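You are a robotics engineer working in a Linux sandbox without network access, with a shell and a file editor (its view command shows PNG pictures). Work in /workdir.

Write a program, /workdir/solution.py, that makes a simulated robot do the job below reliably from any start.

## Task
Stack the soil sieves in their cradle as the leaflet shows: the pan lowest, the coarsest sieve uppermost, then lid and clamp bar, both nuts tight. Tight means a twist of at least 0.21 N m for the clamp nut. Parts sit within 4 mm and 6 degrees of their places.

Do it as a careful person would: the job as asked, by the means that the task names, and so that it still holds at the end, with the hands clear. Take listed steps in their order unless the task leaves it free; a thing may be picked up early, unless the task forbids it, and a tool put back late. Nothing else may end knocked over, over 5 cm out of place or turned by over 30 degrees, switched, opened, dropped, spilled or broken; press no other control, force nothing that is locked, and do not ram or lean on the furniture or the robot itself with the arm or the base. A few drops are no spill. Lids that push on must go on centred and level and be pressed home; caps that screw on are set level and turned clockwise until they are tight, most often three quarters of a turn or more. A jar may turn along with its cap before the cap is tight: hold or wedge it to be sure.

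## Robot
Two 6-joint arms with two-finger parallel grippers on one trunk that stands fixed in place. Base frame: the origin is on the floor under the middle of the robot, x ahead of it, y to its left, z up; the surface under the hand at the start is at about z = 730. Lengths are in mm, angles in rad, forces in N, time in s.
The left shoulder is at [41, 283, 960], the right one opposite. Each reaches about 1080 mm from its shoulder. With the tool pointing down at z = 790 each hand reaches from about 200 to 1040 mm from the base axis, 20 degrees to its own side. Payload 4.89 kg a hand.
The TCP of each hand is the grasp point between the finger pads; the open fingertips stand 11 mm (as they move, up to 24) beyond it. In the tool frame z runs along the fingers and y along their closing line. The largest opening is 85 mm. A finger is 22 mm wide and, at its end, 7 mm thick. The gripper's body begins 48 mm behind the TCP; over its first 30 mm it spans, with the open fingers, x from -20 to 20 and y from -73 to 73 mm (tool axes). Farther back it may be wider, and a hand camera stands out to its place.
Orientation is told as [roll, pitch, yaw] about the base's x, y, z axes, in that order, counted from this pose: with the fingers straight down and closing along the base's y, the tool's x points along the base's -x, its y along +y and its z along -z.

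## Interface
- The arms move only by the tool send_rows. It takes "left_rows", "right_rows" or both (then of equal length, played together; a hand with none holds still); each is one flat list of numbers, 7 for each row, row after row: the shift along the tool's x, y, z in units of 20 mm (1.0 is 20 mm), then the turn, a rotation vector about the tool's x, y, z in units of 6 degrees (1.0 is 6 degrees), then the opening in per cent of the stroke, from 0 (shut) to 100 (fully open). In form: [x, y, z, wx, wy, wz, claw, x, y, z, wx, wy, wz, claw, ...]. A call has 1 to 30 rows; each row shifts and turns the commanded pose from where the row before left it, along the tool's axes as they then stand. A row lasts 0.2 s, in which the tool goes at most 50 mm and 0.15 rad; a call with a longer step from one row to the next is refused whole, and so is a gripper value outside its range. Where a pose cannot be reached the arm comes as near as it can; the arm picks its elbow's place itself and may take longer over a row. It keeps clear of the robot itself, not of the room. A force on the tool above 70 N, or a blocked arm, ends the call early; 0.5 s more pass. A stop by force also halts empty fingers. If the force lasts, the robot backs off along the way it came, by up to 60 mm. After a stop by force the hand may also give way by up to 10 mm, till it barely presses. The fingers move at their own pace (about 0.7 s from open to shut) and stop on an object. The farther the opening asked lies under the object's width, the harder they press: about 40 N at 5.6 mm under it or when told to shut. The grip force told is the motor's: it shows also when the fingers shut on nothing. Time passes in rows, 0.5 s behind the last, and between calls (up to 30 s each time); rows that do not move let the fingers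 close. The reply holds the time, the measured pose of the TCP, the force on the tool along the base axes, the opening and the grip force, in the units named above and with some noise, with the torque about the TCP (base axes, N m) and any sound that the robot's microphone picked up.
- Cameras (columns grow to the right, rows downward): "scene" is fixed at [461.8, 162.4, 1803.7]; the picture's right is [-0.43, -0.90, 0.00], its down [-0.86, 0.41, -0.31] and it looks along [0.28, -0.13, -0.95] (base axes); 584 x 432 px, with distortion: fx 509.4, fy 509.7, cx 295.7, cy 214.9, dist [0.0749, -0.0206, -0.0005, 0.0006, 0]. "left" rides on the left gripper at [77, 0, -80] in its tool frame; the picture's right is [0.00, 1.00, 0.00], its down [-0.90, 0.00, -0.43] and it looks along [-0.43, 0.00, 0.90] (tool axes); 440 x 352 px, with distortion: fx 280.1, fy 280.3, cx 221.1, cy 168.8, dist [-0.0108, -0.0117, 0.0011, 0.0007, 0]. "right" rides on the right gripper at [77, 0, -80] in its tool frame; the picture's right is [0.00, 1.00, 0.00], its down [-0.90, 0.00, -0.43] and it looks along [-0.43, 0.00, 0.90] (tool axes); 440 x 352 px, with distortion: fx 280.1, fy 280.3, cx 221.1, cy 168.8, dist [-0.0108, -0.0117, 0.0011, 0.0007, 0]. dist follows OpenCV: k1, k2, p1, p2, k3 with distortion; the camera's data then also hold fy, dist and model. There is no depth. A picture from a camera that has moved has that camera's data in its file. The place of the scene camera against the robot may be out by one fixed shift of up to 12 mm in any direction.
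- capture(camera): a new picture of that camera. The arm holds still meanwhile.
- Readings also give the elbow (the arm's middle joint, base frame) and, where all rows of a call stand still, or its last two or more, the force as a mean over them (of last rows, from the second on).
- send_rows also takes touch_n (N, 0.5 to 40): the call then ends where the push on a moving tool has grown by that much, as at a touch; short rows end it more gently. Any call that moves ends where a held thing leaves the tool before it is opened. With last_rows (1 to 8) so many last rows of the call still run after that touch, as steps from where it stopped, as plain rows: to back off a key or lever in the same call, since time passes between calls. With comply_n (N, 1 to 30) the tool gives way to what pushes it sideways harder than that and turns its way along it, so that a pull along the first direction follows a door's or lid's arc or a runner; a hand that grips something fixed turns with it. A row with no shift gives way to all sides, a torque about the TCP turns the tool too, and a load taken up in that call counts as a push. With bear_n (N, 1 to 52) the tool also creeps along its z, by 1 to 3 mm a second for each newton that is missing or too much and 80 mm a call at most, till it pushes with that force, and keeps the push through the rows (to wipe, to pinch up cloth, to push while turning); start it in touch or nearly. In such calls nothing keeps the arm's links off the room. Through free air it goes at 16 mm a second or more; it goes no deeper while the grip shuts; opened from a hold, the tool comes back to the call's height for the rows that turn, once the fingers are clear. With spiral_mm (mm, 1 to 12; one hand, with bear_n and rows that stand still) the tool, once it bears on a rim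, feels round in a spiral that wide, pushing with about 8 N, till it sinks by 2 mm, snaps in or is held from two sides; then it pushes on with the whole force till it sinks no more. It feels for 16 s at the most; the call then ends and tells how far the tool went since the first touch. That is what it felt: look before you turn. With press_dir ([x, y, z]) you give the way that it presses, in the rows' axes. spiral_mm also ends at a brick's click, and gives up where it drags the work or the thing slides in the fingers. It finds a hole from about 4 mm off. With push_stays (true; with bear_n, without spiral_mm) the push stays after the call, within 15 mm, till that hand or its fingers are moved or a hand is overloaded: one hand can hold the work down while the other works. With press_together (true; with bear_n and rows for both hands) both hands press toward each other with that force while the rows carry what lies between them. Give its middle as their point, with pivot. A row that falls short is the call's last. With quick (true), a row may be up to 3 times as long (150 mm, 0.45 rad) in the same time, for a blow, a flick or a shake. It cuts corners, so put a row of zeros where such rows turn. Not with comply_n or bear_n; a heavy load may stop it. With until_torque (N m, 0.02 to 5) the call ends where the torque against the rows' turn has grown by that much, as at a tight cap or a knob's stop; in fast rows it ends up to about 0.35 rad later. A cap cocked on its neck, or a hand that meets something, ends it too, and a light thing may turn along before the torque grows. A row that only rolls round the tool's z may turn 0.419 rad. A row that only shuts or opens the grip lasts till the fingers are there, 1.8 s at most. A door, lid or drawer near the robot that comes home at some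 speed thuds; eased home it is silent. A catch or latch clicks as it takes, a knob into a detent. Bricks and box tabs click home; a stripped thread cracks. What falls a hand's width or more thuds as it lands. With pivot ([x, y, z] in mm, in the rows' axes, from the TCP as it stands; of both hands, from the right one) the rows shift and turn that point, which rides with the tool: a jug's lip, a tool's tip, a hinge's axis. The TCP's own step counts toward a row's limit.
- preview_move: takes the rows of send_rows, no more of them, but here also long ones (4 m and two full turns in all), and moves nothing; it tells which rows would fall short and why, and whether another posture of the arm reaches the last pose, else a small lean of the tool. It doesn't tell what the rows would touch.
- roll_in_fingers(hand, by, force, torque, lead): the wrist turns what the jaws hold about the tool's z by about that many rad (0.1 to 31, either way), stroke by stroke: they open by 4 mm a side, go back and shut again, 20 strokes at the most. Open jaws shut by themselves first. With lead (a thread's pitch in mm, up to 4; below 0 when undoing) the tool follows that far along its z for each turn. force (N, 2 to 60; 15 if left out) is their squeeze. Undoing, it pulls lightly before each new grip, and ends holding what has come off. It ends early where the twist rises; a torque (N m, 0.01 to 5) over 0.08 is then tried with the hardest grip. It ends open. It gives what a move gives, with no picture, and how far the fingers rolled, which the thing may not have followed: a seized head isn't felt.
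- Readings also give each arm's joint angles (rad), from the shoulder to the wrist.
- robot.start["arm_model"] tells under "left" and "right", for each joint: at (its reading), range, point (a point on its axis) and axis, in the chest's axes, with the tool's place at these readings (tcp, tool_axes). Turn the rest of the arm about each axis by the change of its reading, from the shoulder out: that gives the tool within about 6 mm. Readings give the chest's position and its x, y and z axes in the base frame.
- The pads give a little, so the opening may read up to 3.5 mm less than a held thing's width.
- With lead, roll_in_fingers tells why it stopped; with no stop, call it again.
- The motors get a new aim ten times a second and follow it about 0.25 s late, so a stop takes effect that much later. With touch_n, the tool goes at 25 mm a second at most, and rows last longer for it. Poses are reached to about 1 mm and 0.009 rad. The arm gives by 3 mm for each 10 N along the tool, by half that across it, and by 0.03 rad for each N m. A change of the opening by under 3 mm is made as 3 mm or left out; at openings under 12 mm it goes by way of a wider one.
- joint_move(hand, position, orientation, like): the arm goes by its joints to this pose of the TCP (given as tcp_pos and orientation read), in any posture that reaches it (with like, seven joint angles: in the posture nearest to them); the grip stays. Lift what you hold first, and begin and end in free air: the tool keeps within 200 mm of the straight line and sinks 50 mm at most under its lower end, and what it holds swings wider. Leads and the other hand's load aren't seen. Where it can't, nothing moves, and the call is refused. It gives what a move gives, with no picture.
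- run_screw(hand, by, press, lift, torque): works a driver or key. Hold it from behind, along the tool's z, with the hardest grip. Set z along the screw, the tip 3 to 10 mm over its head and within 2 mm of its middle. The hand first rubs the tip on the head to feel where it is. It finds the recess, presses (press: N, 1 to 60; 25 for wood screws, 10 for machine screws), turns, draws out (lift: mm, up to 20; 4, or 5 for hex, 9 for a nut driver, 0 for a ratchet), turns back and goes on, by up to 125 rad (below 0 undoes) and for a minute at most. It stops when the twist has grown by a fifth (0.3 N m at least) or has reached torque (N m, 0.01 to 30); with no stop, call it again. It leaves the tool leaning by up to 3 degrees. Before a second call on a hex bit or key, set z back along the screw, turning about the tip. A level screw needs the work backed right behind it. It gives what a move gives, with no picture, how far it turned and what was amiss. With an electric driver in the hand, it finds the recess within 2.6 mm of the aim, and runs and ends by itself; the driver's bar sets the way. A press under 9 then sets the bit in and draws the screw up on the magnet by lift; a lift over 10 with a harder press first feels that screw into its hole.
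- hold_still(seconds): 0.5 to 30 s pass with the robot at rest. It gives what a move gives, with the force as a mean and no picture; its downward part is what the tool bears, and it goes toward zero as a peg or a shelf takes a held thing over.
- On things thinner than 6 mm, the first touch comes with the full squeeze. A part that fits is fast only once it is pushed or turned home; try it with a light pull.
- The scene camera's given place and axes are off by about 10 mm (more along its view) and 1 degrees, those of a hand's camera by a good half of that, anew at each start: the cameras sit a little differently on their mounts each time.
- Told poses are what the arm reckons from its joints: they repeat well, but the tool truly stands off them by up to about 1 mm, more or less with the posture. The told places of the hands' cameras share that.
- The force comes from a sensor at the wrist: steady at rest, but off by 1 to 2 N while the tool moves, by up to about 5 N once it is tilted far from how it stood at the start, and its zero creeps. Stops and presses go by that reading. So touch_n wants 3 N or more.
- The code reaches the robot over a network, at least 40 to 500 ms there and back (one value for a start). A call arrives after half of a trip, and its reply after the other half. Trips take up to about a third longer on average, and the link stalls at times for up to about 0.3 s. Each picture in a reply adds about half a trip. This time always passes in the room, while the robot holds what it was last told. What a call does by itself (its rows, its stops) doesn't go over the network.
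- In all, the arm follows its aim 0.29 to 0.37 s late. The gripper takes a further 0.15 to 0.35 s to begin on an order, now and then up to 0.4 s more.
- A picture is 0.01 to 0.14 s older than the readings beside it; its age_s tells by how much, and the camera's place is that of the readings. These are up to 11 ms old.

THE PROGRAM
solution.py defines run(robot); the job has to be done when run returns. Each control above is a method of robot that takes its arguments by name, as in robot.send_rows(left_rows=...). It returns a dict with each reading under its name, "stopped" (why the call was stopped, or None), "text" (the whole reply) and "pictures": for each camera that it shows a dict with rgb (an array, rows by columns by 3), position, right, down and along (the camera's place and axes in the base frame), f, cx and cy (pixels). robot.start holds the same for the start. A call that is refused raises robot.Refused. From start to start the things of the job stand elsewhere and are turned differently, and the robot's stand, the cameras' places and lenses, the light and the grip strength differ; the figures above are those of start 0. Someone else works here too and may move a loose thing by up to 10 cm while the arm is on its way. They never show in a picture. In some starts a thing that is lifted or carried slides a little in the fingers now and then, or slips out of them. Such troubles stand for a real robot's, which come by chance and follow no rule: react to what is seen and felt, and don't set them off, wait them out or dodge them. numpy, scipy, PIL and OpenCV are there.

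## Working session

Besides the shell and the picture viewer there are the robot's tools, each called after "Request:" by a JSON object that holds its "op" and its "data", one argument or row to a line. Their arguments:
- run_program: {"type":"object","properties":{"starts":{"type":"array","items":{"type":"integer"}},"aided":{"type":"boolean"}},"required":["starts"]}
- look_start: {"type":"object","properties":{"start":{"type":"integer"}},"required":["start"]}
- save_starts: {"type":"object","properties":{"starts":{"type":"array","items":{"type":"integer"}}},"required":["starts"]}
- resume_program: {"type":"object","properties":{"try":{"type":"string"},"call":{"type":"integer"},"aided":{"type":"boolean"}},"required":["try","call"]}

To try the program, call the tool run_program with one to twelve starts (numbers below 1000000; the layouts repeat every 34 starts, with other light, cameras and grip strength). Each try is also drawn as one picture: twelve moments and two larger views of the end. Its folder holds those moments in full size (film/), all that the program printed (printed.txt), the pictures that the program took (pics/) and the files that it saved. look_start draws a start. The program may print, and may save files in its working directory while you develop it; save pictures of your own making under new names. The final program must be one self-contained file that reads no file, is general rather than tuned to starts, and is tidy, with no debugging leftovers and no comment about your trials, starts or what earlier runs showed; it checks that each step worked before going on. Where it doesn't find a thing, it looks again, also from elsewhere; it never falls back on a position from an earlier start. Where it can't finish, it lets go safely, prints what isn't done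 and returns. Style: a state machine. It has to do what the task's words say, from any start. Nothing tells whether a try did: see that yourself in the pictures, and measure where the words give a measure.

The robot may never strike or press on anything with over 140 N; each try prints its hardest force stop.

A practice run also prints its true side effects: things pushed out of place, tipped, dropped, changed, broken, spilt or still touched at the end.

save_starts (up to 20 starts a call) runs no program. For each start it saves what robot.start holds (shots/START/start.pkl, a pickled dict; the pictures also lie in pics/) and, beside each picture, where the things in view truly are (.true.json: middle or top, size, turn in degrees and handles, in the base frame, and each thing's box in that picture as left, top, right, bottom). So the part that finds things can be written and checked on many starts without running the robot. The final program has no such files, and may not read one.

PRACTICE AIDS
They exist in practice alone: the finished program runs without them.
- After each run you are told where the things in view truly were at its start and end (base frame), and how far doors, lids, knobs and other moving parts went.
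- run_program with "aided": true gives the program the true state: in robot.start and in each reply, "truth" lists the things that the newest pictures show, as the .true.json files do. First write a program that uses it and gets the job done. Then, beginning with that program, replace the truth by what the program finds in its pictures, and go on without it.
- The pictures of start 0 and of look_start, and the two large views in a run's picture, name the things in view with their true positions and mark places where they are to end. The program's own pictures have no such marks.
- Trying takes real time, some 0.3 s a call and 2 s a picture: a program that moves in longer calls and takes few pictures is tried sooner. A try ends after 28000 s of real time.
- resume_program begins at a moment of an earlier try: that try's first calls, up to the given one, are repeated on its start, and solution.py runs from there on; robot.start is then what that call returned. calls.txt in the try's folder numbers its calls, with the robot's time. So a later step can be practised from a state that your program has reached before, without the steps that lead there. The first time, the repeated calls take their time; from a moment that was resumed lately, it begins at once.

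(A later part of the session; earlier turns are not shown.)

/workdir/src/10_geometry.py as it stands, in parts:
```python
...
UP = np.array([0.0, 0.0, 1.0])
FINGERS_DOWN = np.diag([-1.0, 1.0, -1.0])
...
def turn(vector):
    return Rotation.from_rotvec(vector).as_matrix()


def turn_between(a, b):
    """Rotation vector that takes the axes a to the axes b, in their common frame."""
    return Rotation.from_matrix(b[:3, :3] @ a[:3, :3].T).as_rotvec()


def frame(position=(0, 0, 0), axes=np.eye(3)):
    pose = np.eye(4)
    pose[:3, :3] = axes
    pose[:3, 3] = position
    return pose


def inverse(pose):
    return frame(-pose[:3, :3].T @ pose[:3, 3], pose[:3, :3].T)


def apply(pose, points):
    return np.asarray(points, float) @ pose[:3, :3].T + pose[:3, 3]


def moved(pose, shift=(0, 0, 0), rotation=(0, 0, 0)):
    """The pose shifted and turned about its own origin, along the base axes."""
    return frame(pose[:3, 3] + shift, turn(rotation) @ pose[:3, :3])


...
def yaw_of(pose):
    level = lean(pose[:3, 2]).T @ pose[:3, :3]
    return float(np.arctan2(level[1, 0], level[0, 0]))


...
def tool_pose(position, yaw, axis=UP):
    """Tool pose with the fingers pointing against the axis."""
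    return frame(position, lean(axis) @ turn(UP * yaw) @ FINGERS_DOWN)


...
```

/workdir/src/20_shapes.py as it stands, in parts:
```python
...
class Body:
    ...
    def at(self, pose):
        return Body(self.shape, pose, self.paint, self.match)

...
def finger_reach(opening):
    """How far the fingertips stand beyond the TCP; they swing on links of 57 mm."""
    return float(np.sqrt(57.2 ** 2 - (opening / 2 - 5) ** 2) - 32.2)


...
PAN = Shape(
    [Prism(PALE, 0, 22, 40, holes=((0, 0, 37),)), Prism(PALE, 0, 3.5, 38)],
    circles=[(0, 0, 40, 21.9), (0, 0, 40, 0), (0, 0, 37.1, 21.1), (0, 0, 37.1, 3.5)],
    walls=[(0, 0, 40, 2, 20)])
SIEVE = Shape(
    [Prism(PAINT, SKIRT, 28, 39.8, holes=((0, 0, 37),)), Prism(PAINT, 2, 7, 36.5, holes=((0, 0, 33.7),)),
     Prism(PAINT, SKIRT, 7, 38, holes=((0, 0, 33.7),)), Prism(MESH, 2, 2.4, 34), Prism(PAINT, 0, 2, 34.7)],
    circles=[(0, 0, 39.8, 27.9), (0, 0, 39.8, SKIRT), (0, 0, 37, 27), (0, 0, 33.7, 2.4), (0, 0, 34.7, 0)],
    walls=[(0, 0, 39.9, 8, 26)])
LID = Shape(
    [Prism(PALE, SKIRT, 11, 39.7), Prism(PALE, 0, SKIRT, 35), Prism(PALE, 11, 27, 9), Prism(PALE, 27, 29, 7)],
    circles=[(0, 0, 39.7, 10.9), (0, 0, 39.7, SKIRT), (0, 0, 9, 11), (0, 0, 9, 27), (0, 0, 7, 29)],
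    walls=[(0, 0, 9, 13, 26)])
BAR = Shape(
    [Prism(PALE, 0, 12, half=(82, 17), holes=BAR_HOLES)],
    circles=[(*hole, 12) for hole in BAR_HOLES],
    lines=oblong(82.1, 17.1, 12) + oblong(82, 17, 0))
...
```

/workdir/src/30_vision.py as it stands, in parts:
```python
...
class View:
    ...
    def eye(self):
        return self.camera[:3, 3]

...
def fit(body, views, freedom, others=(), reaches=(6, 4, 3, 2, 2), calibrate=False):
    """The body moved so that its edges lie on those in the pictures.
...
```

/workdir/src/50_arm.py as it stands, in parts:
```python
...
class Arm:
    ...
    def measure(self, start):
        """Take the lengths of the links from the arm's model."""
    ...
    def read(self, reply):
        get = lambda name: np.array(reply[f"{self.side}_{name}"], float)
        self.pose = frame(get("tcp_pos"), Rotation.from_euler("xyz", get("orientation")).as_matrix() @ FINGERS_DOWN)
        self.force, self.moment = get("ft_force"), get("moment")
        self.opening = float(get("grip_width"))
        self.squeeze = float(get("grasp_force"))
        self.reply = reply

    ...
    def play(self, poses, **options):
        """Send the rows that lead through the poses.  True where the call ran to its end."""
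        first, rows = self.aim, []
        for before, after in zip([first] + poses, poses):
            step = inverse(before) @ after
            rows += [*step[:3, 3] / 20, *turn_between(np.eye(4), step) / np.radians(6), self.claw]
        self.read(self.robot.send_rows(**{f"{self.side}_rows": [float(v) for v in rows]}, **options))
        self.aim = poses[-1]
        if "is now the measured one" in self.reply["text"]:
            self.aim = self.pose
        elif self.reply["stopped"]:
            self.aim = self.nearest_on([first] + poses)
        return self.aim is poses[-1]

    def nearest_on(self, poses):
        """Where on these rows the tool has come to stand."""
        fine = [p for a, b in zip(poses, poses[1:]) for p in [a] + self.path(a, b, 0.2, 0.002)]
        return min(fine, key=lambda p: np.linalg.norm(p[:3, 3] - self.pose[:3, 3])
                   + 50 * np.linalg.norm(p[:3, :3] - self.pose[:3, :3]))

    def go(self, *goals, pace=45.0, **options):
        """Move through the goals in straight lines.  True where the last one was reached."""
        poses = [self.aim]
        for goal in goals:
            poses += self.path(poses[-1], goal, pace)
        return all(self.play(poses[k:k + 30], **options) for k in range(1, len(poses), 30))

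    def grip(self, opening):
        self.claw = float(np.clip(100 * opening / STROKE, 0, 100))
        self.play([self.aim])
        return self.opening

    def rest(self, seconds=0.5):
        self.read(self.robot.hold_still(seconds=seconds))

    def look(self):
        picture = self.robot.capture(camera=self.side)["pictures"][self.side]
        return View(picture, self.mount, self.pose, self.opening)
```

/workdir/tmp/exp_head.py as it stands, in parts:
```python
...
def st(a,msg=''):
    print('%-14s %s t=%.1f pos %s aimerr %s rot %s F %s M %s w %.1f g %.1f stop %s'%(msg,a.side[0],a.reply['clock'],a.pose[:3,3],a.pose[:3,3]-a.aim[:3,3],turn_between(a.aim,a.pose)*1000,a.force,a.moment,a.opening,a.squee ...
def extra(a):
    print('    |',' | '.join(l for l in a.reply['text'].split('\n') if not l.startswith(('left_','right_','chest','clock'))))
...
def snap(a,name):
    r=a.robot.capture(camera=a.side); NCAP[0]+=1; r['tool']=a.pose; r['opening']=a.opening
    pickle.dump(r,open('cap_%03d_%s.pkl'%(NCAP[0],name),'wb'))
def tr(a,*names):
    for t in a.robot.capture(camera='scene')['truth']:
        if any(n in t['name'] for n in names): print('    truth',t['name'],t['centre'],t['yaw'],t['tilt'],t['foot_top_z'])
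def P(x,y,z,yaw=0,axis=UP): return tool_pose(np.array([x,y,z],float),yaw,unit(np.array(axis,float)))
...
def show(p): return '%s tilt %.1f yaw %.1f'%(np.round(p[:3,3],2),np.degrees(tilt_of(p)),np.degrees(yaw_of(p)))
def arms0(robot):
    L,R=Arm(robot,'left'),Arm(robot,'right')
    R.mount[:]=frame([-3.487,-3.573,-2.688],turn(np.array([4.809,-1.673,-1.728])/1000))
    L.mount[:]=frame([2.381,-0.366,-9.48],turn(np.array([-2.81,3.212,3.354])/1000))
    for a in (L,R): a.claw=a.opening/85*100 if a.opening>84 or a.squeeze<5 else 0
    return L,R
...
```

```bash
cd /workdir && grep -v '^    |' runs/008_start0/printed.txt | head -70; grep '^    |' runs/008_start0/printed.txt | cut -c1-600 | head -30; tail -5 runs/008_start0/calls.txt
```

```text
===== sieve pan
measured [846.17 351.07 738.07] tilt 0.2 yaw 0.0 0.79
down           l t=16.3 pos [846.7 351.  760.2] aimerr [ 0.54 -0.14  0.09] rot [1.14 0.77 2.  ] F [-0.3 -0.3  0.7] M [ 0.03 -0.07  0.02] w 85.0 g 0.1 stop None
shut           l t=18.6 pos [846.7 351.  760.5] aimerr [ 0.54 -0.14  0.39] rot [1.14 0.77 2.  ] F [-0.8  0.2  0.6] M [-0.04 -0.12  0.02] w 80.1 g 39.2 stop None
lifted         l t=21.2 pos [846.6 350.8 799.7] aimerr [ 0.44 -0.34 -0.41] rot [1.14 0.77 2.  ] F [-0.2 -0.1 -1. ] M [-0.01 -0.04  0.  ] w 80.1 g 39.7 stop None
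held [ -0.53   0.12 -22.43] tilt 0.1 yaw -0.1 -> [ -0.31   0.12 -23.09] tilt 0.3 yaw -0.1 0.55
over           l t=27.1 pos [776.4 -42.5 975.1] aimerr [-0.05  0.87  0.1 ] rot [-3.39 -1.22 -1.7 ] F [-0.3  0.3 -0.4] M [-0.02 -0.06 -0.01] w 80.1 g 39.2 stop None
above          l t=30.4 pos [776.6 -43.8 778.4] aimerr [ 0.15 -0.43 -0.03] rot [-3.39 -1.22 -1.7 ] F [-0.2  0.1 -0.2] M [-0.03 -0.05  0.01] w 80.1 g 39.6 stop None
touch          l t=33.1 pos [776.7 -43.8 764.4] aimerr [ 0.25 -0.43 -0.06] rot [-3.39 -1.22 -1.7 ] F [-0.7 -0.2  1.6] M [ 0.02 -0.07  0.  ] w 80.1 g 39.6 stop stopped in row 9 (left hand): the force on the tool changed by as much as was asked; the commanded pose now lies on the row's line, as far along as the tool got
   over seat [ 0.25 -0.43 -0.03]
rest           l t=34.2 pos [776.7 -43.8 764.4] aimerr [ 0.25 -0.43 -0.06] rot [-3.39 -1.22 -1.7 ] F [-0.2 -0.2  0.3] M [-0.01  0.    0.01] w 80.1 g 40.0 stop None
bear           l t=36.5 pos [777.5 -44.1 764.3] aimerr [ 1.05 -0.73 -0.16] rot [-5.77 -4.44 -1.71] F [0.  1.4 6.9] M [-0.12 -0.12  0.02] w 80.1 g 39.7 stop None
   over seat [ 1.05 -0.73 -0.13]
open           l t=38.4 pos [777.5 -44.1 764.3] aimerr [ 1.05 -0.73 -0.16] rot [-5.17 -3.64 -1.71] F [-0.6 -0.2  0.4] M [ 0.01 -0.07 -0.02] w 85.0 g 0.0 stop None
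up             l t=40.9 pos [776.6 -43.2 971. ] aimerr [ 0.15  0.17 -4.  ] rot [-5.17 -3.64 -1.71] F [-0.6  0.4 -0.3] M [-0.09 -0.11 -0.03] w 85.0 g 0.2 stop None
    truth sieve cradle [777.0, -43.0, 827.0] -81.0 0 [730.0, 925.0]
    truth sieve pan [777.0, -44.0, 753.0] -104.0 0 [742.0, 764.0]
===== yellow
measured [ 705.21 -237.6   737.51] tilt 0.2 yaw 0.0 0.92
down           r t=56.3 pos [ 704.7 -237.3  760. ] aimerr [-0.59  0.3  -0.55] rot [ 2.07 -1.45 -0.01] F [-0.1 -0.1  0. ] M [0.03 0.01 0.  ] w 85.0 g 0.1 stop None
shut           r t=58.4 pos [ 704.8 -237.2  760.4] aimerr [-0.49  0.4  -0.15] rot [ 2.07 -1.45 -0.01] F [-0.2 -0.3  0.3] M [ 0.07 -0.01  0.  ] w 79.1 g 39.0 stop None
lifted         r t=61.0 pos [ 704.3 -237.1  800.1] aimerr [-0.99  0.5  -0.45] rot [ 2.07 -1.45 -0.01] F [ 0.1 -0.4 -1. ] M [ 0.07  0.03 -0.01] w 79.1 g 39.7 stop None
held [  0.45  -0.44 -22.89] tilt 0.1 yaw -0.0 -> [  0.47  -0.31 -22.41] tilt 0.2 yaw -0.0 0.88
over           r t=65.4 pos [775.7 -42.8 974.5] aimerr [-0.36 -0.87 -0.5 ] rot [1.36 5.21 0.3 ] F [-0.3 -0.4 -0.8] M [ 0.07 -0.02  0.  ] w 79.1 g 39.7 stop None
above          r t=68.8 pos [775.1 -42.1 794.8] aimerr [-0.96 -0.17 -0.09] rot [0.17 3.6  2.3 ] F [-0.4 -0.2 -0.3] M [ 0.06 -0.05  0.02] w 79.1 g 39.5 stop None
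touch          r t=71.6 pos [775.6 -41.3 780.3] aimerr [-0.46  0.63 -0.05] rot [1.99 1.02 1.3 ] F [-0.2 -0.3  0.3] M [ 0.06 -0.08  0.02] w 78.8 g 39.5 stop stopped in row 9 (right hand): the force on the tool changed by as much as was asked; the commanded pose now lies on the row's line, as far along as the tool got
   over seat [-0.46  0.63 -0.59]
rest           r t=72.7 pos [775.6 -41.3 780.3] aimerr [-0.46  0.63 -0.05] rot [1.19 1.61 1.3 ] F [-0.4 -0.2  0.3] M [ 0.05 -0.03  0.02] w 78.8 g 39.5 stop None
bear           r t=75.0 pos [775.8 -41.3 780.3] aimerr [-0.26  0.63 -0.05] rot [1.99 1.02 1.3 ] F [-0.6  1.3  8.3] M [ 0.   -0.09  0.01] w 78.8 g 39.8 stop None
   over seat [-0.26  0.63 -0.59]
open           r t=76.8 pos [775.7 -41.3 780.2] aimerr [-0.36  0.63 -0.15] rot [1.99 1.02 1.3 ] F [-0.1 -0.2 -0.1] M [ 0.03 -0.01  0.02] w 85.0 g 0.0 stop None
up             r t=79.1 pos [775.1 -41.8 970.3] aimerr [-0.96  0.13 -4.7 ] rot [1.99 1.02 1.3 ] F [-0.4 -0.1 -0.3] M [ 0.02 -0.03  0.  ] w 85.0 g 0.1 stop None
    truth sieve cradle [777.0, -43.0, 827.0] -81.0 0 [730.0, 925.0]
    truth yellow soil sieve [777.0, -42.0, 772.0] -113.0 0 [758.0, 786.0]
===== blue
measured [813.14 189.28 737.96] tilt 0.1 yaw -0.0 0.73
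down           l t=94.6 pos [813.8 188.  757.4] aimerr [ 0.62 -1.24 -3.6 ] rot [-3.64 -1.46 -2.  ] F [-0.1 -0.1  0.3] M [-0.01 -0.04  0.01] w 85.0 g 0.0 stop None
shut           l t=96.7 pos [813.8 187.9 757.8] aimerr [ 0.62 -1.34 -3.2 ] rot [-3.64 -1.46 -2.  ] F [-0.3  0.2  0.4] M [-0.03 -0.03  0.  ] w 79.4 g 39.3 stop None
lifted         l t=99.3 pos [813.8 188.1 797.7] aimerr [ 0.62 -1.14 -3.3 ] rot [-3.64 -1.46 -2.  ] F [ 0.1  0.1 -1. ] M [-0.09  0.02 -0.04] w 79.4 g 39.8 stop None
held [ -0.66   1.41 -19.84] tilt 0.2 yaw 0.1 -> [ -0.14   0.02 -20.18] tilt 0.4 yaw 0.1 0.88
over           l t=103.1 pos [778.  -44.  970.7] aimerr [ 0.63 -0.82 -4.3 ] rot [-1.18 -1.61  3.3 ] F [0.  0.3 0.1] M [-0.07 -0.01  0.  ] w 79.4 g 39.7 stop None
above          l t=105.3 pos [778.4 -44.3 810.2] aimerr [ 1.03 -1.12 -3.64] rot [-2.37 -3.23  5.3 ] F [ 0.   0.2 -0.1] M [-0.03 -0.01  0.  ] w 79.4 g 39.0 stop None
touch          l t=107.7 pos [778.1 -44.3 800. ] aimerr [ 0.73 -1.12 -0.05] rot [-1.18 -1.61  5.3 ] F [ 0.3 -0.1  0.9] M [0.   0.02 0.  ] w 79.4 g 39.4 stop stopped in row 9 (left hand): the force on the tool changed by as much as was asked; the commanded pose now lies on the row's line, as far along as the tool got
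   over seat [ 0.73 -1.12  0.16]
rest           l t=108.8 pos [778.  -44.3 800. ] aimerr [ 0.63 -1.12 -0.05] rot [-2.37 -3.23  5.3 ] F [-0.4  0.2  0.9] M [-0.03 -0.06 -0.01] w 79.4 g 40.0 stop None
bear           l t=111.1 pos [778.1 -44.4 799.9] aimerr [ 0.73 -1.22 -0.15] rot [-2.8  -0.43  5.3 ] F [-1.2  0.7  7.6] M [ 0.    0.12 -0.02] w 79.4 g 39.4 stop None
   over seat [ 0.73 -1.22  0.06]
open           l t=112.9 pos [778.  -44.4 799.9] aimerr [ 0.63 -1.22 -0.15] rot [-2.8  -0.43  5.3 ] F [-0.3  0.1  0.3] M [-0.03 -0.06  0.  ] w 85.0 g 0.1 stop None
up             l t=115.2 pos [778.1 -44.4 971. ] aimerr [ 0.73 -1.22 -4.  ] rot [-2.8  -0.43  5.3 ] F [-0.1  0.1 -0.2] M [-0.01 -0.05 -0.01] w 85.0 g 0.1 stop None
    truth sieve cradle [777.0, -43.0, 827.0] -81.0 0 [730.0, 925.0]
    truth blue soil sieve [778.0, -44.0, 794.0] -31.0 0 [780.0, 808.0]
===== red
measured [ 950.23 -403.18  735.96] tilt 10.7 yaw -0.1 0.85
down           r t=131.2 pos [ 950.2 -408.7  754.4] aimerr [-0.55 -1.25 -4.2 ] rot [-3.25  3.2  -2.05] F [ 0.  -0.1 -0.6] M [0.05 0.01 0.02] w 85.0 g 0.0 stop None
shut           r t=133.5 pos [ 950.2 -409.1  754.5] aimerr [-0.55 -1.65 -4.1 ] rot [-3.25  2.2  -2.05] F [ 0.6 -0.4  1.2] M [0.07 0.04 0.02] w 80.1 g 39.3 stop None
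lifted         r t=136.1 pos [ 950.1 -408.9  793.9] aimerr [-0.65 -1.45 -4.7 ] rot [-3.25  3.2  -2.05] F [-0.2  0.1 -1.2] M [0.02 0.01 0.  ] w 80.1 g 39.9 stop None
held [  0.49   2.44 -19.3 ] tilt 0.2 yaw 0.0 -> [  0.31  -0.23 -19.03] tilt 0.8 yaw 0.0 0.94
over           r t=138.4 pos [ 948.2 -408.8  950.1] aimerr [ 172.07 -366.71  -24.9 ] rot [181.23 -41.34 632.96] F [ 0.3  0.4 -1.3] M [-0.01  0.05  0.02] w 80.1 g 39.4 stop None
above          r t=140.4 pos [ 945.9 -383.   813. ] aimerr [ 169.77 -340.91  -22.3 ] rot [181.83 -39.5  631.77] F [ 0.3  0.5 -0.9] M [-0.06  0.07  0.03] w 80.1 g 39.6 stop None
touch          r t=143.1 pos [ 946.  -380.5  796.4] aimerr [ 169.87 -338.41  -21.9 ] rot [181.83 -39.5  631.77] F [ 0.1  0.5 -0.9] M [-0.04  0.02  0.04] w 80.1 g 39.4 stop None
   over seat [ 169.87 -338.41  -24.9 ]
rest           r t=144.1 pos [ 946.  -380.5  796.4] aimerr [ 169.87 -338.41  -21.9 ] rot [181.83 -39.5  631.77] F [ 0.3  0.5 -1. ] M [-0.03  0.05  0.04] w 80.1 g 39.2 stop None
bear           r t=146.4 pos [ 945.5 -374.5  767.8] aimerr [ 169.37 -332.41  -50.5 ] rot [182.46 -37.57 631.59] F [ 0.2  0.3 -0.9] M [-0.02  0.05  0.04] w 80.1 g 39.6 stop None
   over seat [ 169.37 -332.41  -53.5 ]
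open           r t=147.9 pos [ 945.4 -374.5  767.7] aimerr [ 169.27 -332.41  -50.6 ] rot [181.83 -39.5  631.77] F [ 0.   0.3 -0.7] M [-0.01  0.04  0.04] w 85.0 g 0.0 stop None
up             r t=150.0 pos [ 947.6 -403.6  921.6] aimerr [ 171.47 -361.51  -53.4 ] rot [181.83 -39.5  631.77] F [ 0.2  0.5 -1. ] M [-0.03  0.05  0.01] w 85.0 g 0.1 stop None
    truth sieve cradle [777.0, -43.0, 827.0] -81.0 0 [730.0, 925.0]
    truth red soil sieve [947.0, -373.0, 752.0] 134.0 1 [738.0, 766.0]
===== green
measured [643.1  376.06 736.28] tilt 10.2 yaw -1.0 0.75
    | left joints allow a turn about the tool's z of: [2.967, -3.142]
    | left joints allow a turn about the tool's z of: [2.793, -3.142] | stopped in row 9 (left hand): the force on the tool changed by as much as was asked; the commanded pose now lies on the row's line, as far along as the tool got
    | left joints allow a turn about the tool's z of: [2.793, -3.142]
    | right joints allow a turn about the tool's z of: [2.967, -3.142]
    | right joints allow a turn about the tool's z of: [2.094, -4.014] | stopped in row 9 (right hand): the force on the tool changed by as much as was asked; the commanded pose now lies on the row's line, as far along as the tool got
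    | right joints allow a turn about the tool's z of: [2.094, -4.014]
    | left joints allow a turn about the tool's z of: [3.142, -2.793]
    | left joints allow a turn about the tool's z of: [2.793, -3.142] | stopped in row 9 (left hand): the force on the tool changed by as much as was asked; the commanded pose now lies on the row's line, as far along as the tool got
    | left joints allow a turn about the tool's z of: [2.793, -3.142]
    | right joints allow a turn about the tool's z of: [3.142, -2.793]
    | right joints allow a turn about the tool's z of: [3.142, -2.793]
    | right joints allow a turn about the tool's z of: [3.142, -2.793]
    | left joints allow a turn about the tool's z of: [2.793, -3.142]
    | left joints allow a turn about the tool's z of: [2.793, -3.142]
    | left joints allow a turn about the tool's z of: [2.793, -3.142]
    | right joints allow a turn about the tool's z of: [3.316, -2.618]
    | right joints allow a turn about the tool's z of: [3.316, -2.618]
    | right joints allow a turn about the tool's z of: [3.316, -2.618]
    | left joints allow a turn about the tool's z of: [2.967, -2.967]
    | left joints allow a turn about the tool's z of: [2.793, -3.142]
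    | left joints allow a turn about the tool's z of: [2.793, -3.142]
    | right joints allow a turn about the tool's z of: [4.189, -1.745]
    | right joints allow a turn about the tool's z of: [4.189, -1.745]
    | right joints allow a turn about the tool's z of: [4.189, -1.745]
    | left joints allow a turn about the tool's z of: [1.396, -4.538]
    | left joints allow a turn about the tool's z of: [1.92, -4.014] | stops so far: 1, the hardest at 70 N
    | left joints allow a turn about the tool's z of: [1.92, -4.014] | stops so far: 1, the hardest at 70 N
250 317.3 s send_rows
251 317.3 s capture
252 317.4 s capture
253 319.0 s send_rows
254 322.2 s send_rows
```

View /workdir/start0/pics/000_scene.png

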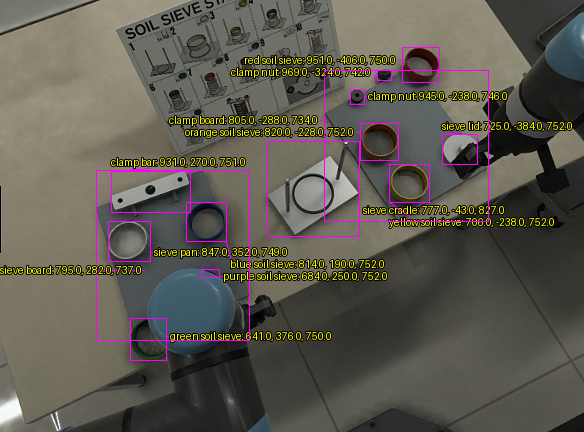

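```bash
cd /workdir && python3 tmp/lay.py && cat shots/0/pics/000_scene.true.json | head -c 2500
```

```text
0 [777.0, -43.0] -81.0 L/R [783, 741] posts [736, 717] [('clamp nut', 795), ('clamp nut', 806)] [] [552.0, 217.4, 1042.4] [612.7, -247.4, 1068.6]
1 [860.0, -37.0] 51.0 L/R [848, 815] posts [752, 855] [('clamp nut', 805), ('clamp nut', 802)] [] [585.3, 272.9, 1009.7] [701.9, -287.7, 1028.6]
2 [822.0, 55.0] -171.0 L/R [775, 826] posts [822, 717] [('red soil sieve', 815), ('clamp bar', 828)] [] [662.5, 290.2, 1071.4] [405.8, -583.0, 1111.7]
3 [763.0, -48.0] 139.0 L/R [774, 727] posts [746, 700] [] [] [673.1, 340.2, 1015.7] [510.3, -231.8, 1054.8]
4 [874.0, -2.0] -5.0 L/R [844, 842] posts [779, 892] [] [] [562.6, 227.9, 1086.2] [617.3, -156.7, 985.0]
5 [780.0, 39.0] -114.0 L/R [746, 783] posts [737, 725] [] [] [562.1, 364.6, 1066.0] [642.7, -191.1, 1079.6]
6 [877.0, -58.0] -125.0 L/R [873, 822] posts [871, 762] [('clamp nut', 818)] [] [608.7, 382.6, 1058.0] [662.3, -291.0, 979.6]
7 [874.0, 6.0] 25.0 L/R [840, 846] posts [776, 876] [] [] [568.4, 250.8, 1082.7] [580.2, -174.9, 1006.8]
8 [801.0, -93.0] -120.0 L/R [829, 741] posts [787, 684] [('clamp bar', 834), ('clamp nut', 835), ('clamp nut', 809)] [] [623.2, 248.2, 1023.2] [608.0, -208.8, 1006.8]
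9 [869.0, 48.0] 145.0 L/R [818, 861] posts [876, 750] [('clamp nut', 794)] [] [695.7, 399.4, 1061.2] [539.8, -152.0, 1022.3]
10 [742.0, -82.0] -142.0 L/R [776, 695] posts [750, 626] [('clamp nut', 792)] [] [640.1, 242.4, 1050.4] [529.0, -184.0, 1027.6]
11 [833.0, -50.0] -97.0 L/R [832, 786] posts [802, 748] [('clamp nut', 795)] [] [673.8, 389.2, 1083.2] [578.8, -162.6, 994.2]
12 [743.0, -51.0] 100.0 L/R [760, 709] posts [685, 710] [('clamp bar', 794)] [] [723.8, 337.0, 1007.4] [609.4, -286.1, 1063.1]
13 [736.0, -72.0] 156.0 L/R [766, 694] posts [728, 649] [] [] [628.8, 334.0, 1070.2] [402.1, -601.4, 1008.5]
14 [883.0, -64.0] 104.0 L/R [881, 824] posts [811, 831] [] [] [601.0, 279.7, 1008.7] [571.2, -289.7, 996.7]
15 [794.0, -138.0] 120.0 L/R [849, 719] posts [724, 705] [('clamp bar', 812)] [] [578.8, 159.9, 994.7] [662.2, -313.6, 1011.8]
16 [777.0, 108.0] 65.0 L/R [714, 818] posts [709, 712] [] [] [565.4, 429.0, 1084.4] [662.5, -189.7, 1005.5]
17 [865.0, -98.0] 93.0 L/R [883, 796] posts [772, 813] [('clamp nut', 792)] [] [616.1, 220.1, 1045.6] [591.2, -298.8, 1009.4]
18 [919.0, 45.0] -116.0 L/R [864, 902] posts [863, 845] [('clamp bar', 807)] [] [635.2, 377.5, 1059.3] [587.3, -168.2, 1056.7]
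19 [811.0, -95.0] 113.0 L/R [838, 749] posts [745, 746] [] [] [521.6, 204.8, 1082.0] [675.4, -257.3, 999.3]
20 [770.0, 30.0] -98.0 L/R [741, 771] posts [715, 725] [('clamp nut', 806)] [] [478.0, 351.1, 1085.6] [543.5, -138.0, 1046.2]
21 [835.0, -36.0] -55.0 L/R [827, 794] posts [763, 800] [('clamp bar', 847), ('clamp nut', 792), ('clamp nut', 791)] [] [511.1, 229.9, 1028.6] [520.5, -207.7, 979.3]
22 [748.0, -39.0] 69.0 L/R [758, 719] posts [665, 740] [('clamp nut', 807)] [] [681.9, 360.5, 984.7] [561.2, -257.0, 1039.9]
23 [885.0, -137.0] 65.0 L/R [920, 801] posts [752, 841] [('clamp bar', 830), ('clamp nut', 834), ('clamp nut', 810)] [] [535.7, 164.8, 1003.7] [536.0, -283.5, 1071.1]
{"time_s": 0.0, "things": [{"name": "sieve cradle", "centre": [777.0, -43.0, 827.0], "size": [170.0, 110.0, 195.0], "yaw": -81.0, "tilt": 0, "foot_top_z": [730.0, 925.0], "box": [267, 141, 359, 236]}, {"name": "sieve pan", "centre": [847.0, 352.0, 749.0], "size": [80.0, 80.0, 22.0], "yaw": -67.0, "tilt": 0, "foot_top_z": [738.0, 760.0], "box": [108, 221, 150, 261]}, {"name": "yellow soil sieve", "centre": [706.0, -238.0, 752.0], "size": [80.0, 80.0, 28.0], "yaw": -76.0, "tilt": 0, "foot_top_z": [738.0, 766.0], "box": [389, 164, 429, 202]}, {"name": "blue soil sieve", "centre": [814.0, 190.0, 752.0], "size": [80.0, 80.0, 28.0], "yaw": 5.0, "tilt": 0, "foot_top_z": [738.0, 766.0], "box": [186, 202, 226, 241]}, {"name": "red soil sieve", "centre": [951.0, -406.0, 750.0], "size": [80.0, 80.0, 28.0], "yaw": 134.0, "tilt": 10, "foot_top_z": [726.0, 774.0], "box": [402, 47, 439, 82]}, {"name": "green soil sieve", "centre": [641.0, 376.0, 750.0], "size": [80.0, 80.0, 28.0], "yaw": -49.0, "tilt": 11, "foot_top_z": [726.0, 775.0], "box": [130, 318, 166, 360]}, {"name": "orange soil sieve", "centre": [820.0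, -228.0, 752.0], "size": [80.0, 80.0, 28.0], "yaw": -93.0, "tilt": 0, "foot_top_z": [738.0, 766.0], "box": [360, 123, 398, 160]}, {"name": "purple soil sieve", "centre": [684.0, 250.0, 752.0], "size": [80.0, 80.0, 28.0], "yaw": -91.0, "tilt": 0, "foot_top_z": [738.0, 766.0], "box": [201, 269, 219, 277]}, {"name": "sieve lid", "centre": [725.0, -384.0, 752.0], "size": [80.0, 80.0, 29.0], "yaw": 106.0, "tilt": 0, "foot_top_z": [738.0, 767.0], "box": [442, 134, 477, 164]}, {"name": "clamp bar", "centre": [931.0, 270.0, 751.0], "size": [164.0, 34.0, 12.0], "yaw": -94.0, "tilt": 0, "foot_top_z": [745.0, 757.0], "box": [111, 171, 190, 212]}, {"name": "clamp nut", "centre": [945.0, -238.0, 746.0], "size": [30.0, 30.0, 16.0], "yaw": 154.0, "tilt": 0, "foot_top_z": [738.0, 754.0], "box": [350, 89, 364, 104]}, {"name": "clamp nut", "centre": [969.0, -324.0, 742.0], "size": [30.0, 30.0, 16.0], "yaw": -122.0, "tilt": 37, "foot_top_z": [723.0, 760.0], "box": [377, 70, 391, 80]}, {"name": "clamp board", "centre": [805.0, -288.0, 734.0], "size": [240.0, 300.0, 8.0], "yaw": -85.0, "tilt": 0, "foot_top_z": [730.0, 738.0], "box": [324, 70, 488, 221]}, {"name": "sieve board", "centre": [795.0, 282.0, 737.0], "size": [240.0, 300.0, 15.0], "yaw": -94.0, "tilt": 0, "foot_top_z": [730.0, 745.0], "box": [96, 170, 249, 340]}]}
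```

View /workdir/tmp/a.png

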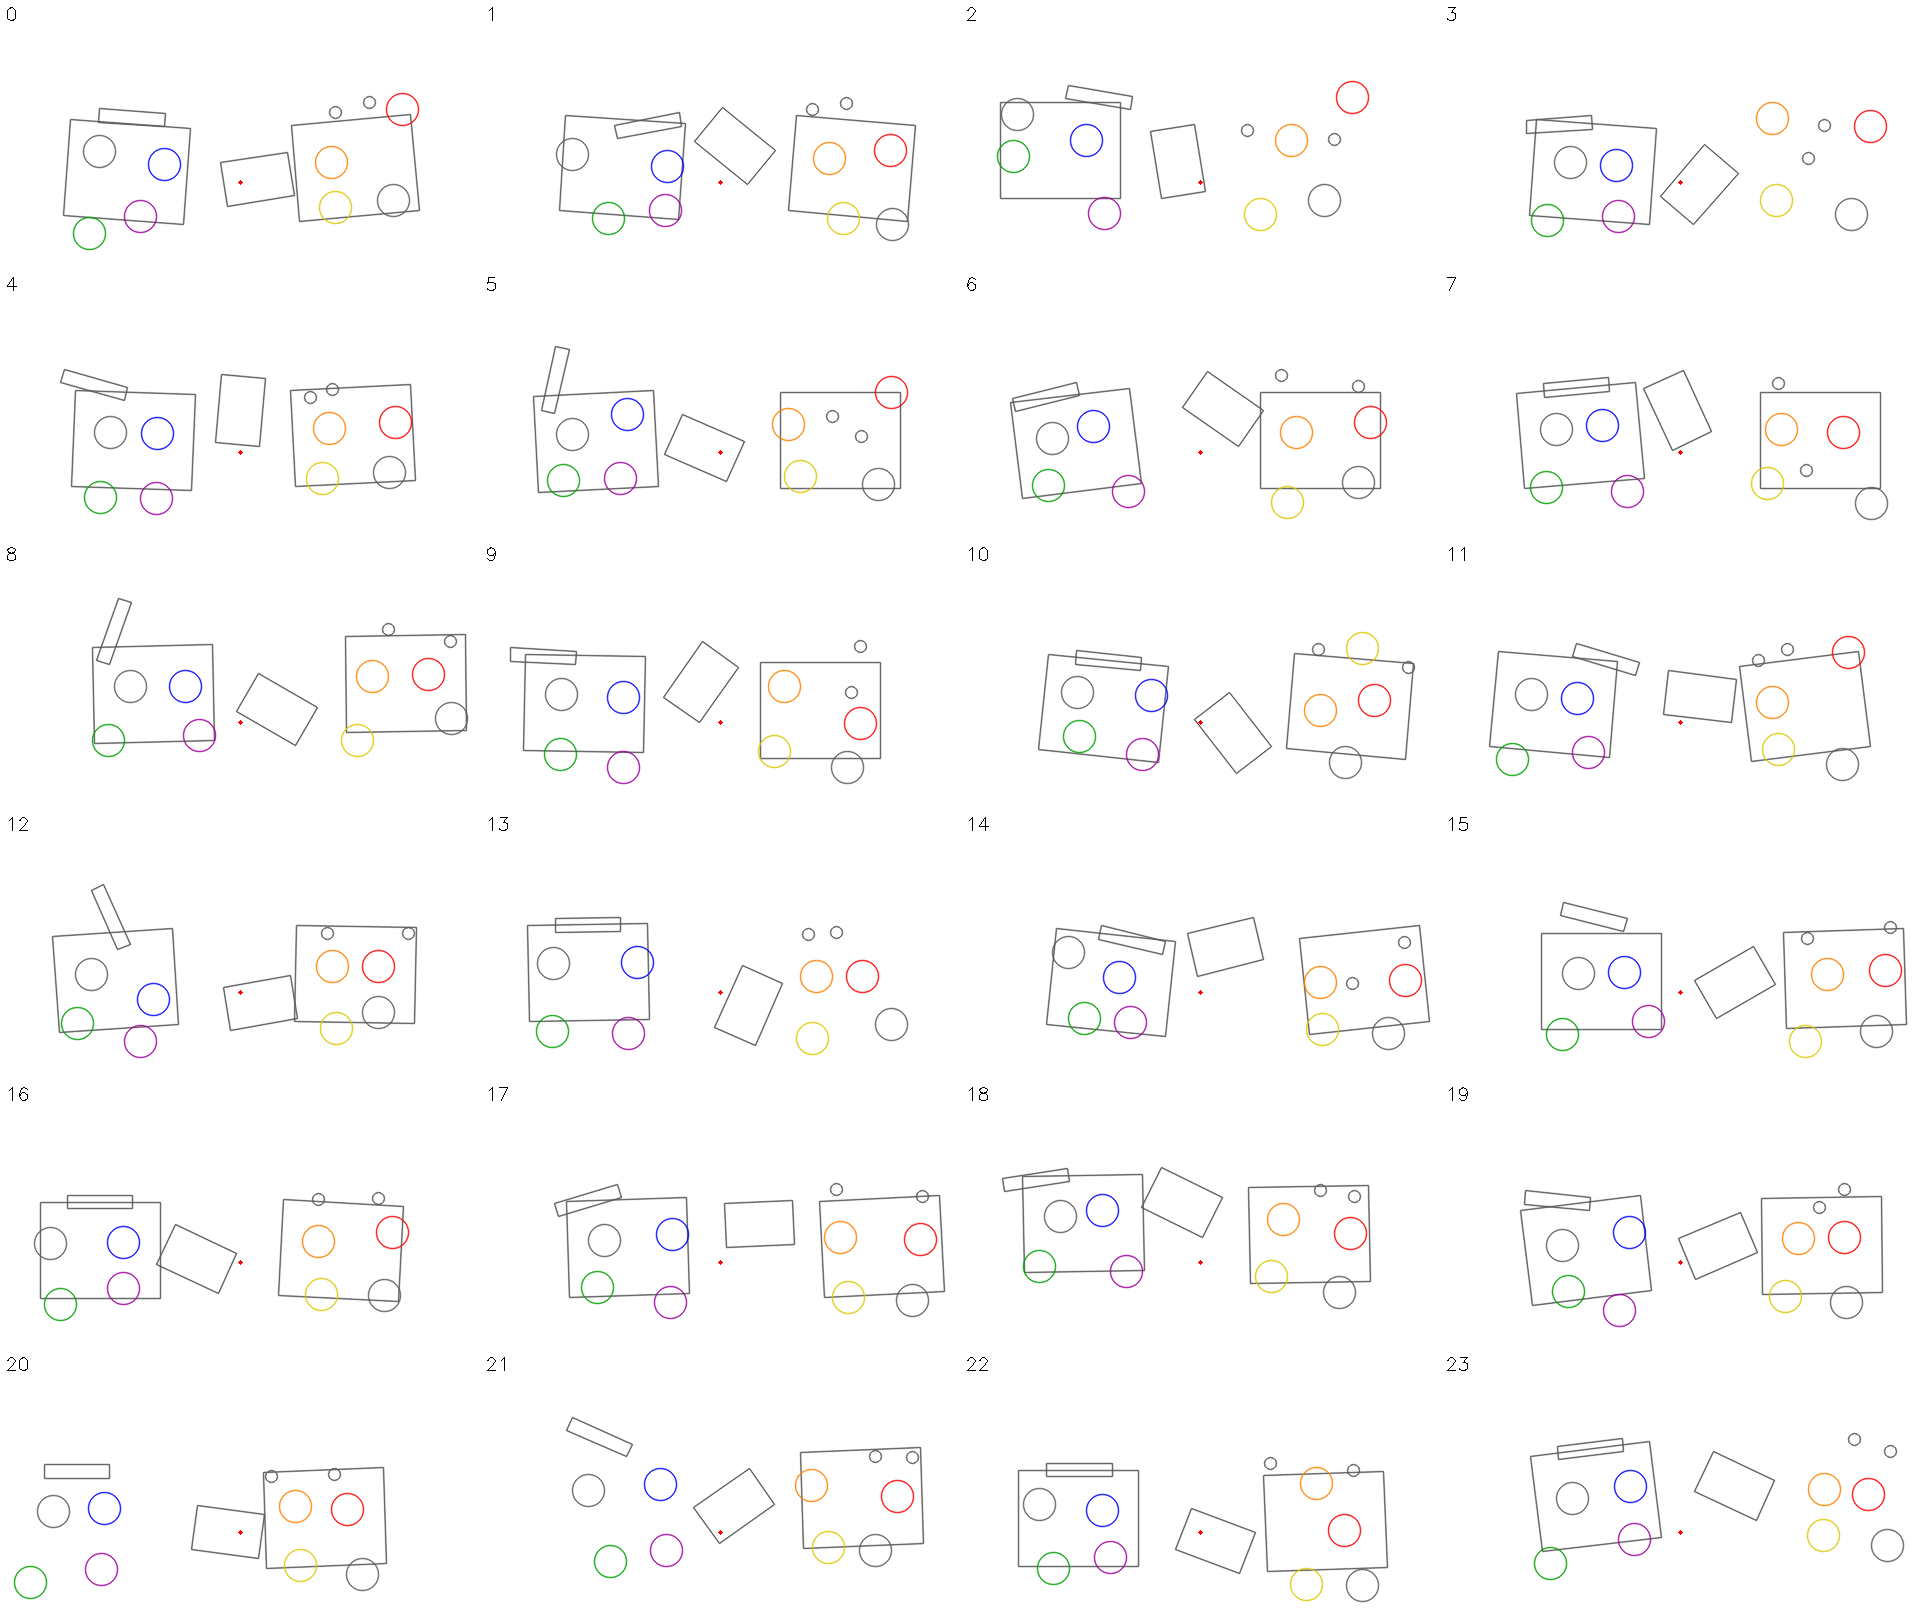

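```bash
cd /workdir && python3 - <<'E'
s=open('src/50_arm.py').read()
old=s[s.index('        self.aim = poses[-1]\n        if "is now'):s.index('    def nearest_on')]
new='''        self.aim = poses[-1]
        if "is now the measured one" in self.reply["text"] or "bear_n" in options:
            self.aim = self.pose
        elif self.reply["stopped"]:
            self.aim = self.nearest_on([first] + poses)
        if self.strays():
            self.aim = self.pose
        return self.aim is poses[-1]

    def strays(self):
        """Whether the tool stands off its aim by more than the force on it explains."""
        give = 0.3 * np.linalg.norm(self.force)
        return (np.linalg.norm(self.pose[:3, 3] - self.aim[:3, 3]) > 3 + give
                or np.linalg.norm(turn_between(self.aim, self.pose)) > 0.03 + 0.01 * give)

'''
s=s.replace(old,new)
open('src/50_arm.py','w').write(s)
E
cat > tmp/e4.py <<'E'
def run(robot):
    L,R=arms0(robot)
    T={t['name'].replace(' soil sieve',''):t for t in robot.start['truth']}
    CR={L:np.array([776.27,-43.09,730]),R:np.array([776.25,-42.46,730])}; cy=np.radians(-81.4)
    park={L:P(560,380,1000),R:P(560,-400,1000)}
    L.go(park[L]);R.go(park[R])
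    seq=[('sieve pan',L,PAN,11,12,(0,0)),('yellow',R,SIEVE,14,28,(0,0)),('blue',L,SIEVE,14,50,(0,0)),('red',R,SIEVE,14,72,(0,0)),('green',L,SIEVE,14,94,(0,0)),('orange',R,SIEVE,14,116,(0,0)),('purple',L,SIEVE,14,138,(0,0)),('sieve lid',R,LID,14.5,160,(0,0)),('clamp bar',L,BAR,6,171,(0,0))]
    for name,a,shape,h,z,off in seq:
        t=T[name]; print('=====',name)
        pose=frame(np.array(t['centre'])-UP*h,turn(UP*np.radians(t['yaw'])) if shape is BAR else np.eye(3))
        a.go(P(*t['centre'][:2],860))
        b=measure(a,shape,pose,h,t['tilt'],(0,1.0 if a is R else -1.0))
        tip={PAN:9,SIEVE:10,LID:14,BAR:1}[shape]; w={PAN:80,SIEVE:80,LID:18,BAR:34}[shape]
        op=min(85,w+20); a.grip(op)
        g=tool_pose(apply(b.pose,UP*(tip+finger_reach(w))),0 if shape is not BAR else yaw_of(b.pose),b.pose[:3,2])
        a.go(g@frame((0,0,-35))); 
        a.go(g,pace=5,touch_n=4); st(a,'down'); snap(a,name[-4:]+'_at')
        a.grip(0); st(a,'shut'); extra(a)
        held=inverse(a.pose)@b.pose
        a.go(moved(a.aim,UP*40),pace=10); a.rest(); st(a,'lifted')
        v=a.look(); snap(a,name[-4:]+'_held')
        hb=fit(b.at(a.pose@held),[v],(2,2,2,.05,.05,1e-4 if shape is not BAR else .02))
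        h2=inverse(a.pose)@hb.pose
        F=frame(axes=FINGERS_DOWN)
        print('held',show(F@held),'->',show(F@h2),'%.2f'%hb.match)
        ty=cy+np.pi/4 if shape is not BAR else cy-yaw_of(F@h2)
        seat=CR[a]+UP*z+np.r_[off,0]
        g=tool_pose(np.zeros(3),ty); g[:3,3]=seat-g[:3,:3]@np.array([h2[0,3],h2[1,3],held[2,3]])
        hi=g.copy(); hi[2,3]=975
        up=a.aim.copy(); up[2,3]=850
        a.go(up,P(720,260 if a is L else -300,975),hi,pace=30); st(a,'over'); extra(a); snap(a,name[-4:]+'_over')
        a.go(moved(g,UP*(14 if shape is not BAR else 32)),pace=25); st(a,'above'); snap(a,name[-4:]+'_above')
        a.go(moved(g,-UP*3),pace=2,touch_n=4); st(a,'touch'); print('   over seat',a.pose[:3,3]-g[:3,3]); extra(a)
        snap(a,name[-4:]+'_set')
        a.grip(op); st(a,'open')
        up=a.aim.copy(); up[2,3]=hi[2,3]
        a.go(up,pace=25); st(a,'up'); snap(a,name[-4:]+'_after'); tr(a,name,'cradle')
        a.grip(85)
        a.go(park[a])
E
tmp/mk.sh tmp/e4.py
```

```text
(no output)
```

Request:
{"op": "run_program", "data": {
  "starts": [0],
  "aided": true
}}

```text
start 0: the program ran to its end; ended at 309 s after 236 calls; force stops 0; side effects: none; picture: runs/009_start0/film.png
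truly, at the start (base frame, mm): sieve cradle middle [777.0, -43.0, 827.0], turned -81.0 degrees; sieve pan middle [847.0, 352.0, 749.0], turned -67.0 degrees; yellow soil sieve middle [706.0, -238.0, 752.0], turned -76.0 degrees; blue soil sieve middle [814.0, 190.0, 752.0], turned 5.0 degrees; red soil sieve middle [951.0, -406.0, 750.0], turned 134.0 degrees; green soil sieve middle [641.0, 376.0, 750.0], turned -49.0 degrees; orange soil sieve middle [820.0, -228.0, 752.0], turned -93.0 degrees; purple soil sieve middle [684.0, 250.0, 752.0], turned -91.0 degrees; sieve lid middle [725.0, -384.0, 752.0], turned 106.0 degrees; clamp bar middle [931.0, 270.0, 751.0], turned -94.0 degrees; clamp nut middle [945.0, -238.0, 746.0], turned 154.0 degrees; clamp nut middle [969.0, -324.0, 742.0], turned -122.0 degrees; clamp board middle [805.0, -288.0, 734.0], turned -85.0 degrees; sieve board middle [795.0, 282.0, 737.0], turned -94.0 degrees
truly, at the end (base frame, mm): sieve cradle middle [777.0, -43.0, 827.0], turned -81.0 degrees; sieve pan middle [776.0, -43.0, 753.0], turned -66.0 degrees; yellow soil sieve middle [774.0, -44.0, 776.0], turned -110.0 degrees; blue soil sieve middle [775.0, -43.0, 797.0], turned -29.0 degrees; red soil sieve middle [775.0, -43.0, 819.0], turned 95.0 degrees; green soil sieve middle [776.0, -43.0, 841.0], turned -83.0 degrees; orange soil sieve middle [777.0, -42.0, 863.0], turned -128.0 degrees; purple soil sieve middle [778.0, -42.0, 885.0], turned -127.0 degrees; sieve lid middle [778.0, -42.0, 908.0], turned 70.0 degrees; clamp bar middle [777.0, -43.0, 910.0], turned -81.0 degrees; clamp nut middle [945.0, -238.0, 746.0], turned 154.0 degrees; clamp nut middle [969.0, -324.0, 742.0], turned -122.0 degrees; sieve board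 middle [795.0, 282.0, 737.0], turned -94.0 degrees; clamp board middle [805.0, -288.0, 734.0], turned -85.0 degrees
0.01] w 38.5 g 0.0 stop None
up             r t=269.5 pos [777.6 -43.3 974.9] aimerr [ 0.35 -0.23 -0.1 ] rot [-0.17 -3.6   0.3 ] F [-0.2  0.1 -0.2] M [ 0.01 -0.02 -0.02] w 38.5 g 0.1 stop None
    truth sieve cradle [777.0, -43.0, 827.0] -81.0 0 [730.0, 925.0]
    truth sieve lid [778.0, -45.0, 910.0] 69.0 0 [896.0, 925.0]
===== clamp bar
measured [930.36 270.19 744.95] tilt 0.9 yaw -94.2 0.84
down           l t=285.6 pos [929.2 269.5 769.5] aimerr [-0.79 -0.81 -0.17] rot [ 5.67 -1.13 -3.9 ] F [-1.   0.3  0.5] M [-0.06 -0.15 -0.02] w 54.2 g 0.1 stop None
shut           l t=287.7 pos [929.2 269.6 769.7] aimerr [-0.79 -0.71  0.03] rot [ 5.67 -1.13 -3.9 ] F [-0.5  0.   0.3] M [ 0.05 -0.08 -0.01] w 33.9 g 39.4 stop None
    | left joints allow a turn about the tool's z of: [1.396, -4.538]
lifted         l t=290.3 pos [929.8 269.3 809.4] aimerr [-0.19 -1.01 -0.27] rot [ 5.67 -1.13 -3.9 ] F [-0.5  0.4 -2.2] M [-0.07 -0.07 -0.02] w 33.9 g 39.7 stop None
held [ -0.63   0.72 -24.77] tilt 0.3 yaw 0.2 -> [ -1.64   0.22 -24.32] tilt 0.6 yaw 0.3 0.64
over           l t=297.4 pos [775.9 -45.4 973.8] aimerr [-0.39 -0.66 -1.2 ] rot [ 7.21 -0.99 -3.48] F [-1.3  0.8 -1.9] M [-0.17 -0.17  0.  ] w 33.9 g 39.7 stop None
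    | left joints allow a turn about the tool's z of: [1.92, -4.014]
above          l t=299.3 pos [775.5 -46.5 955.9] aimerr [-0.79 -1.76 -1.87] rot [ 7.21 -0.99 -3.48] F [-0.8  0.6 -1.3] M [-0.09 -0.14  0.01] w 33.9 g 40.3 stop None
touch          l t=301.4 pos [776.  -46.8 949.7] aimerr [-0.29 -2.06  0.1 ] rot [ 2.41 -2.69 -3.47] F [-1.1  0.7  0.9] M [-0.08 -0.14  0.  ] w 33.9 g 40.1 stop stopped in row 7 (left hand): the force on the tool changed by as much as was asked; the commanded pose now lies on the row's line, as far along as the tool got
   over seat [-0.29 -2.06 23.93]
    | left joints allow a turn about the tool's z of: [1.92, -4.014] | stopped in row 7 (left hand): the force on the tool changed by as much as was asked; the commanded pose now lies on the row's line, as far along as the tool got
open           l t=302.8 pos [776.  -46.8 949.7] aimerr [-0.29 -2.06  0.1 ] rot [ 2.41 -2.69 -3.47] F [-1.4  0.6  0.2] M [-0.08 -0.18  0.01] w 53.5 g 0.1 stop None
up             l t=303.9 pos [775.7 -46.5 975.1] aimerr [-0.59 -1.76  0.1 ] rot [ 2.69 -4.67 -3.47] F [-1.1 -0.1 -0.2] M [ 0.   -0.14 -0.01] w 53.5 g 0.0 stop None
    truth sieve cradle [777.0, -43.0, 827.0] -81.0 0 [730.0, 925.0]
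    truth clamp bar [777.0, -43.0, 910.0] -81.0 4 [902.0, 919.0]
```

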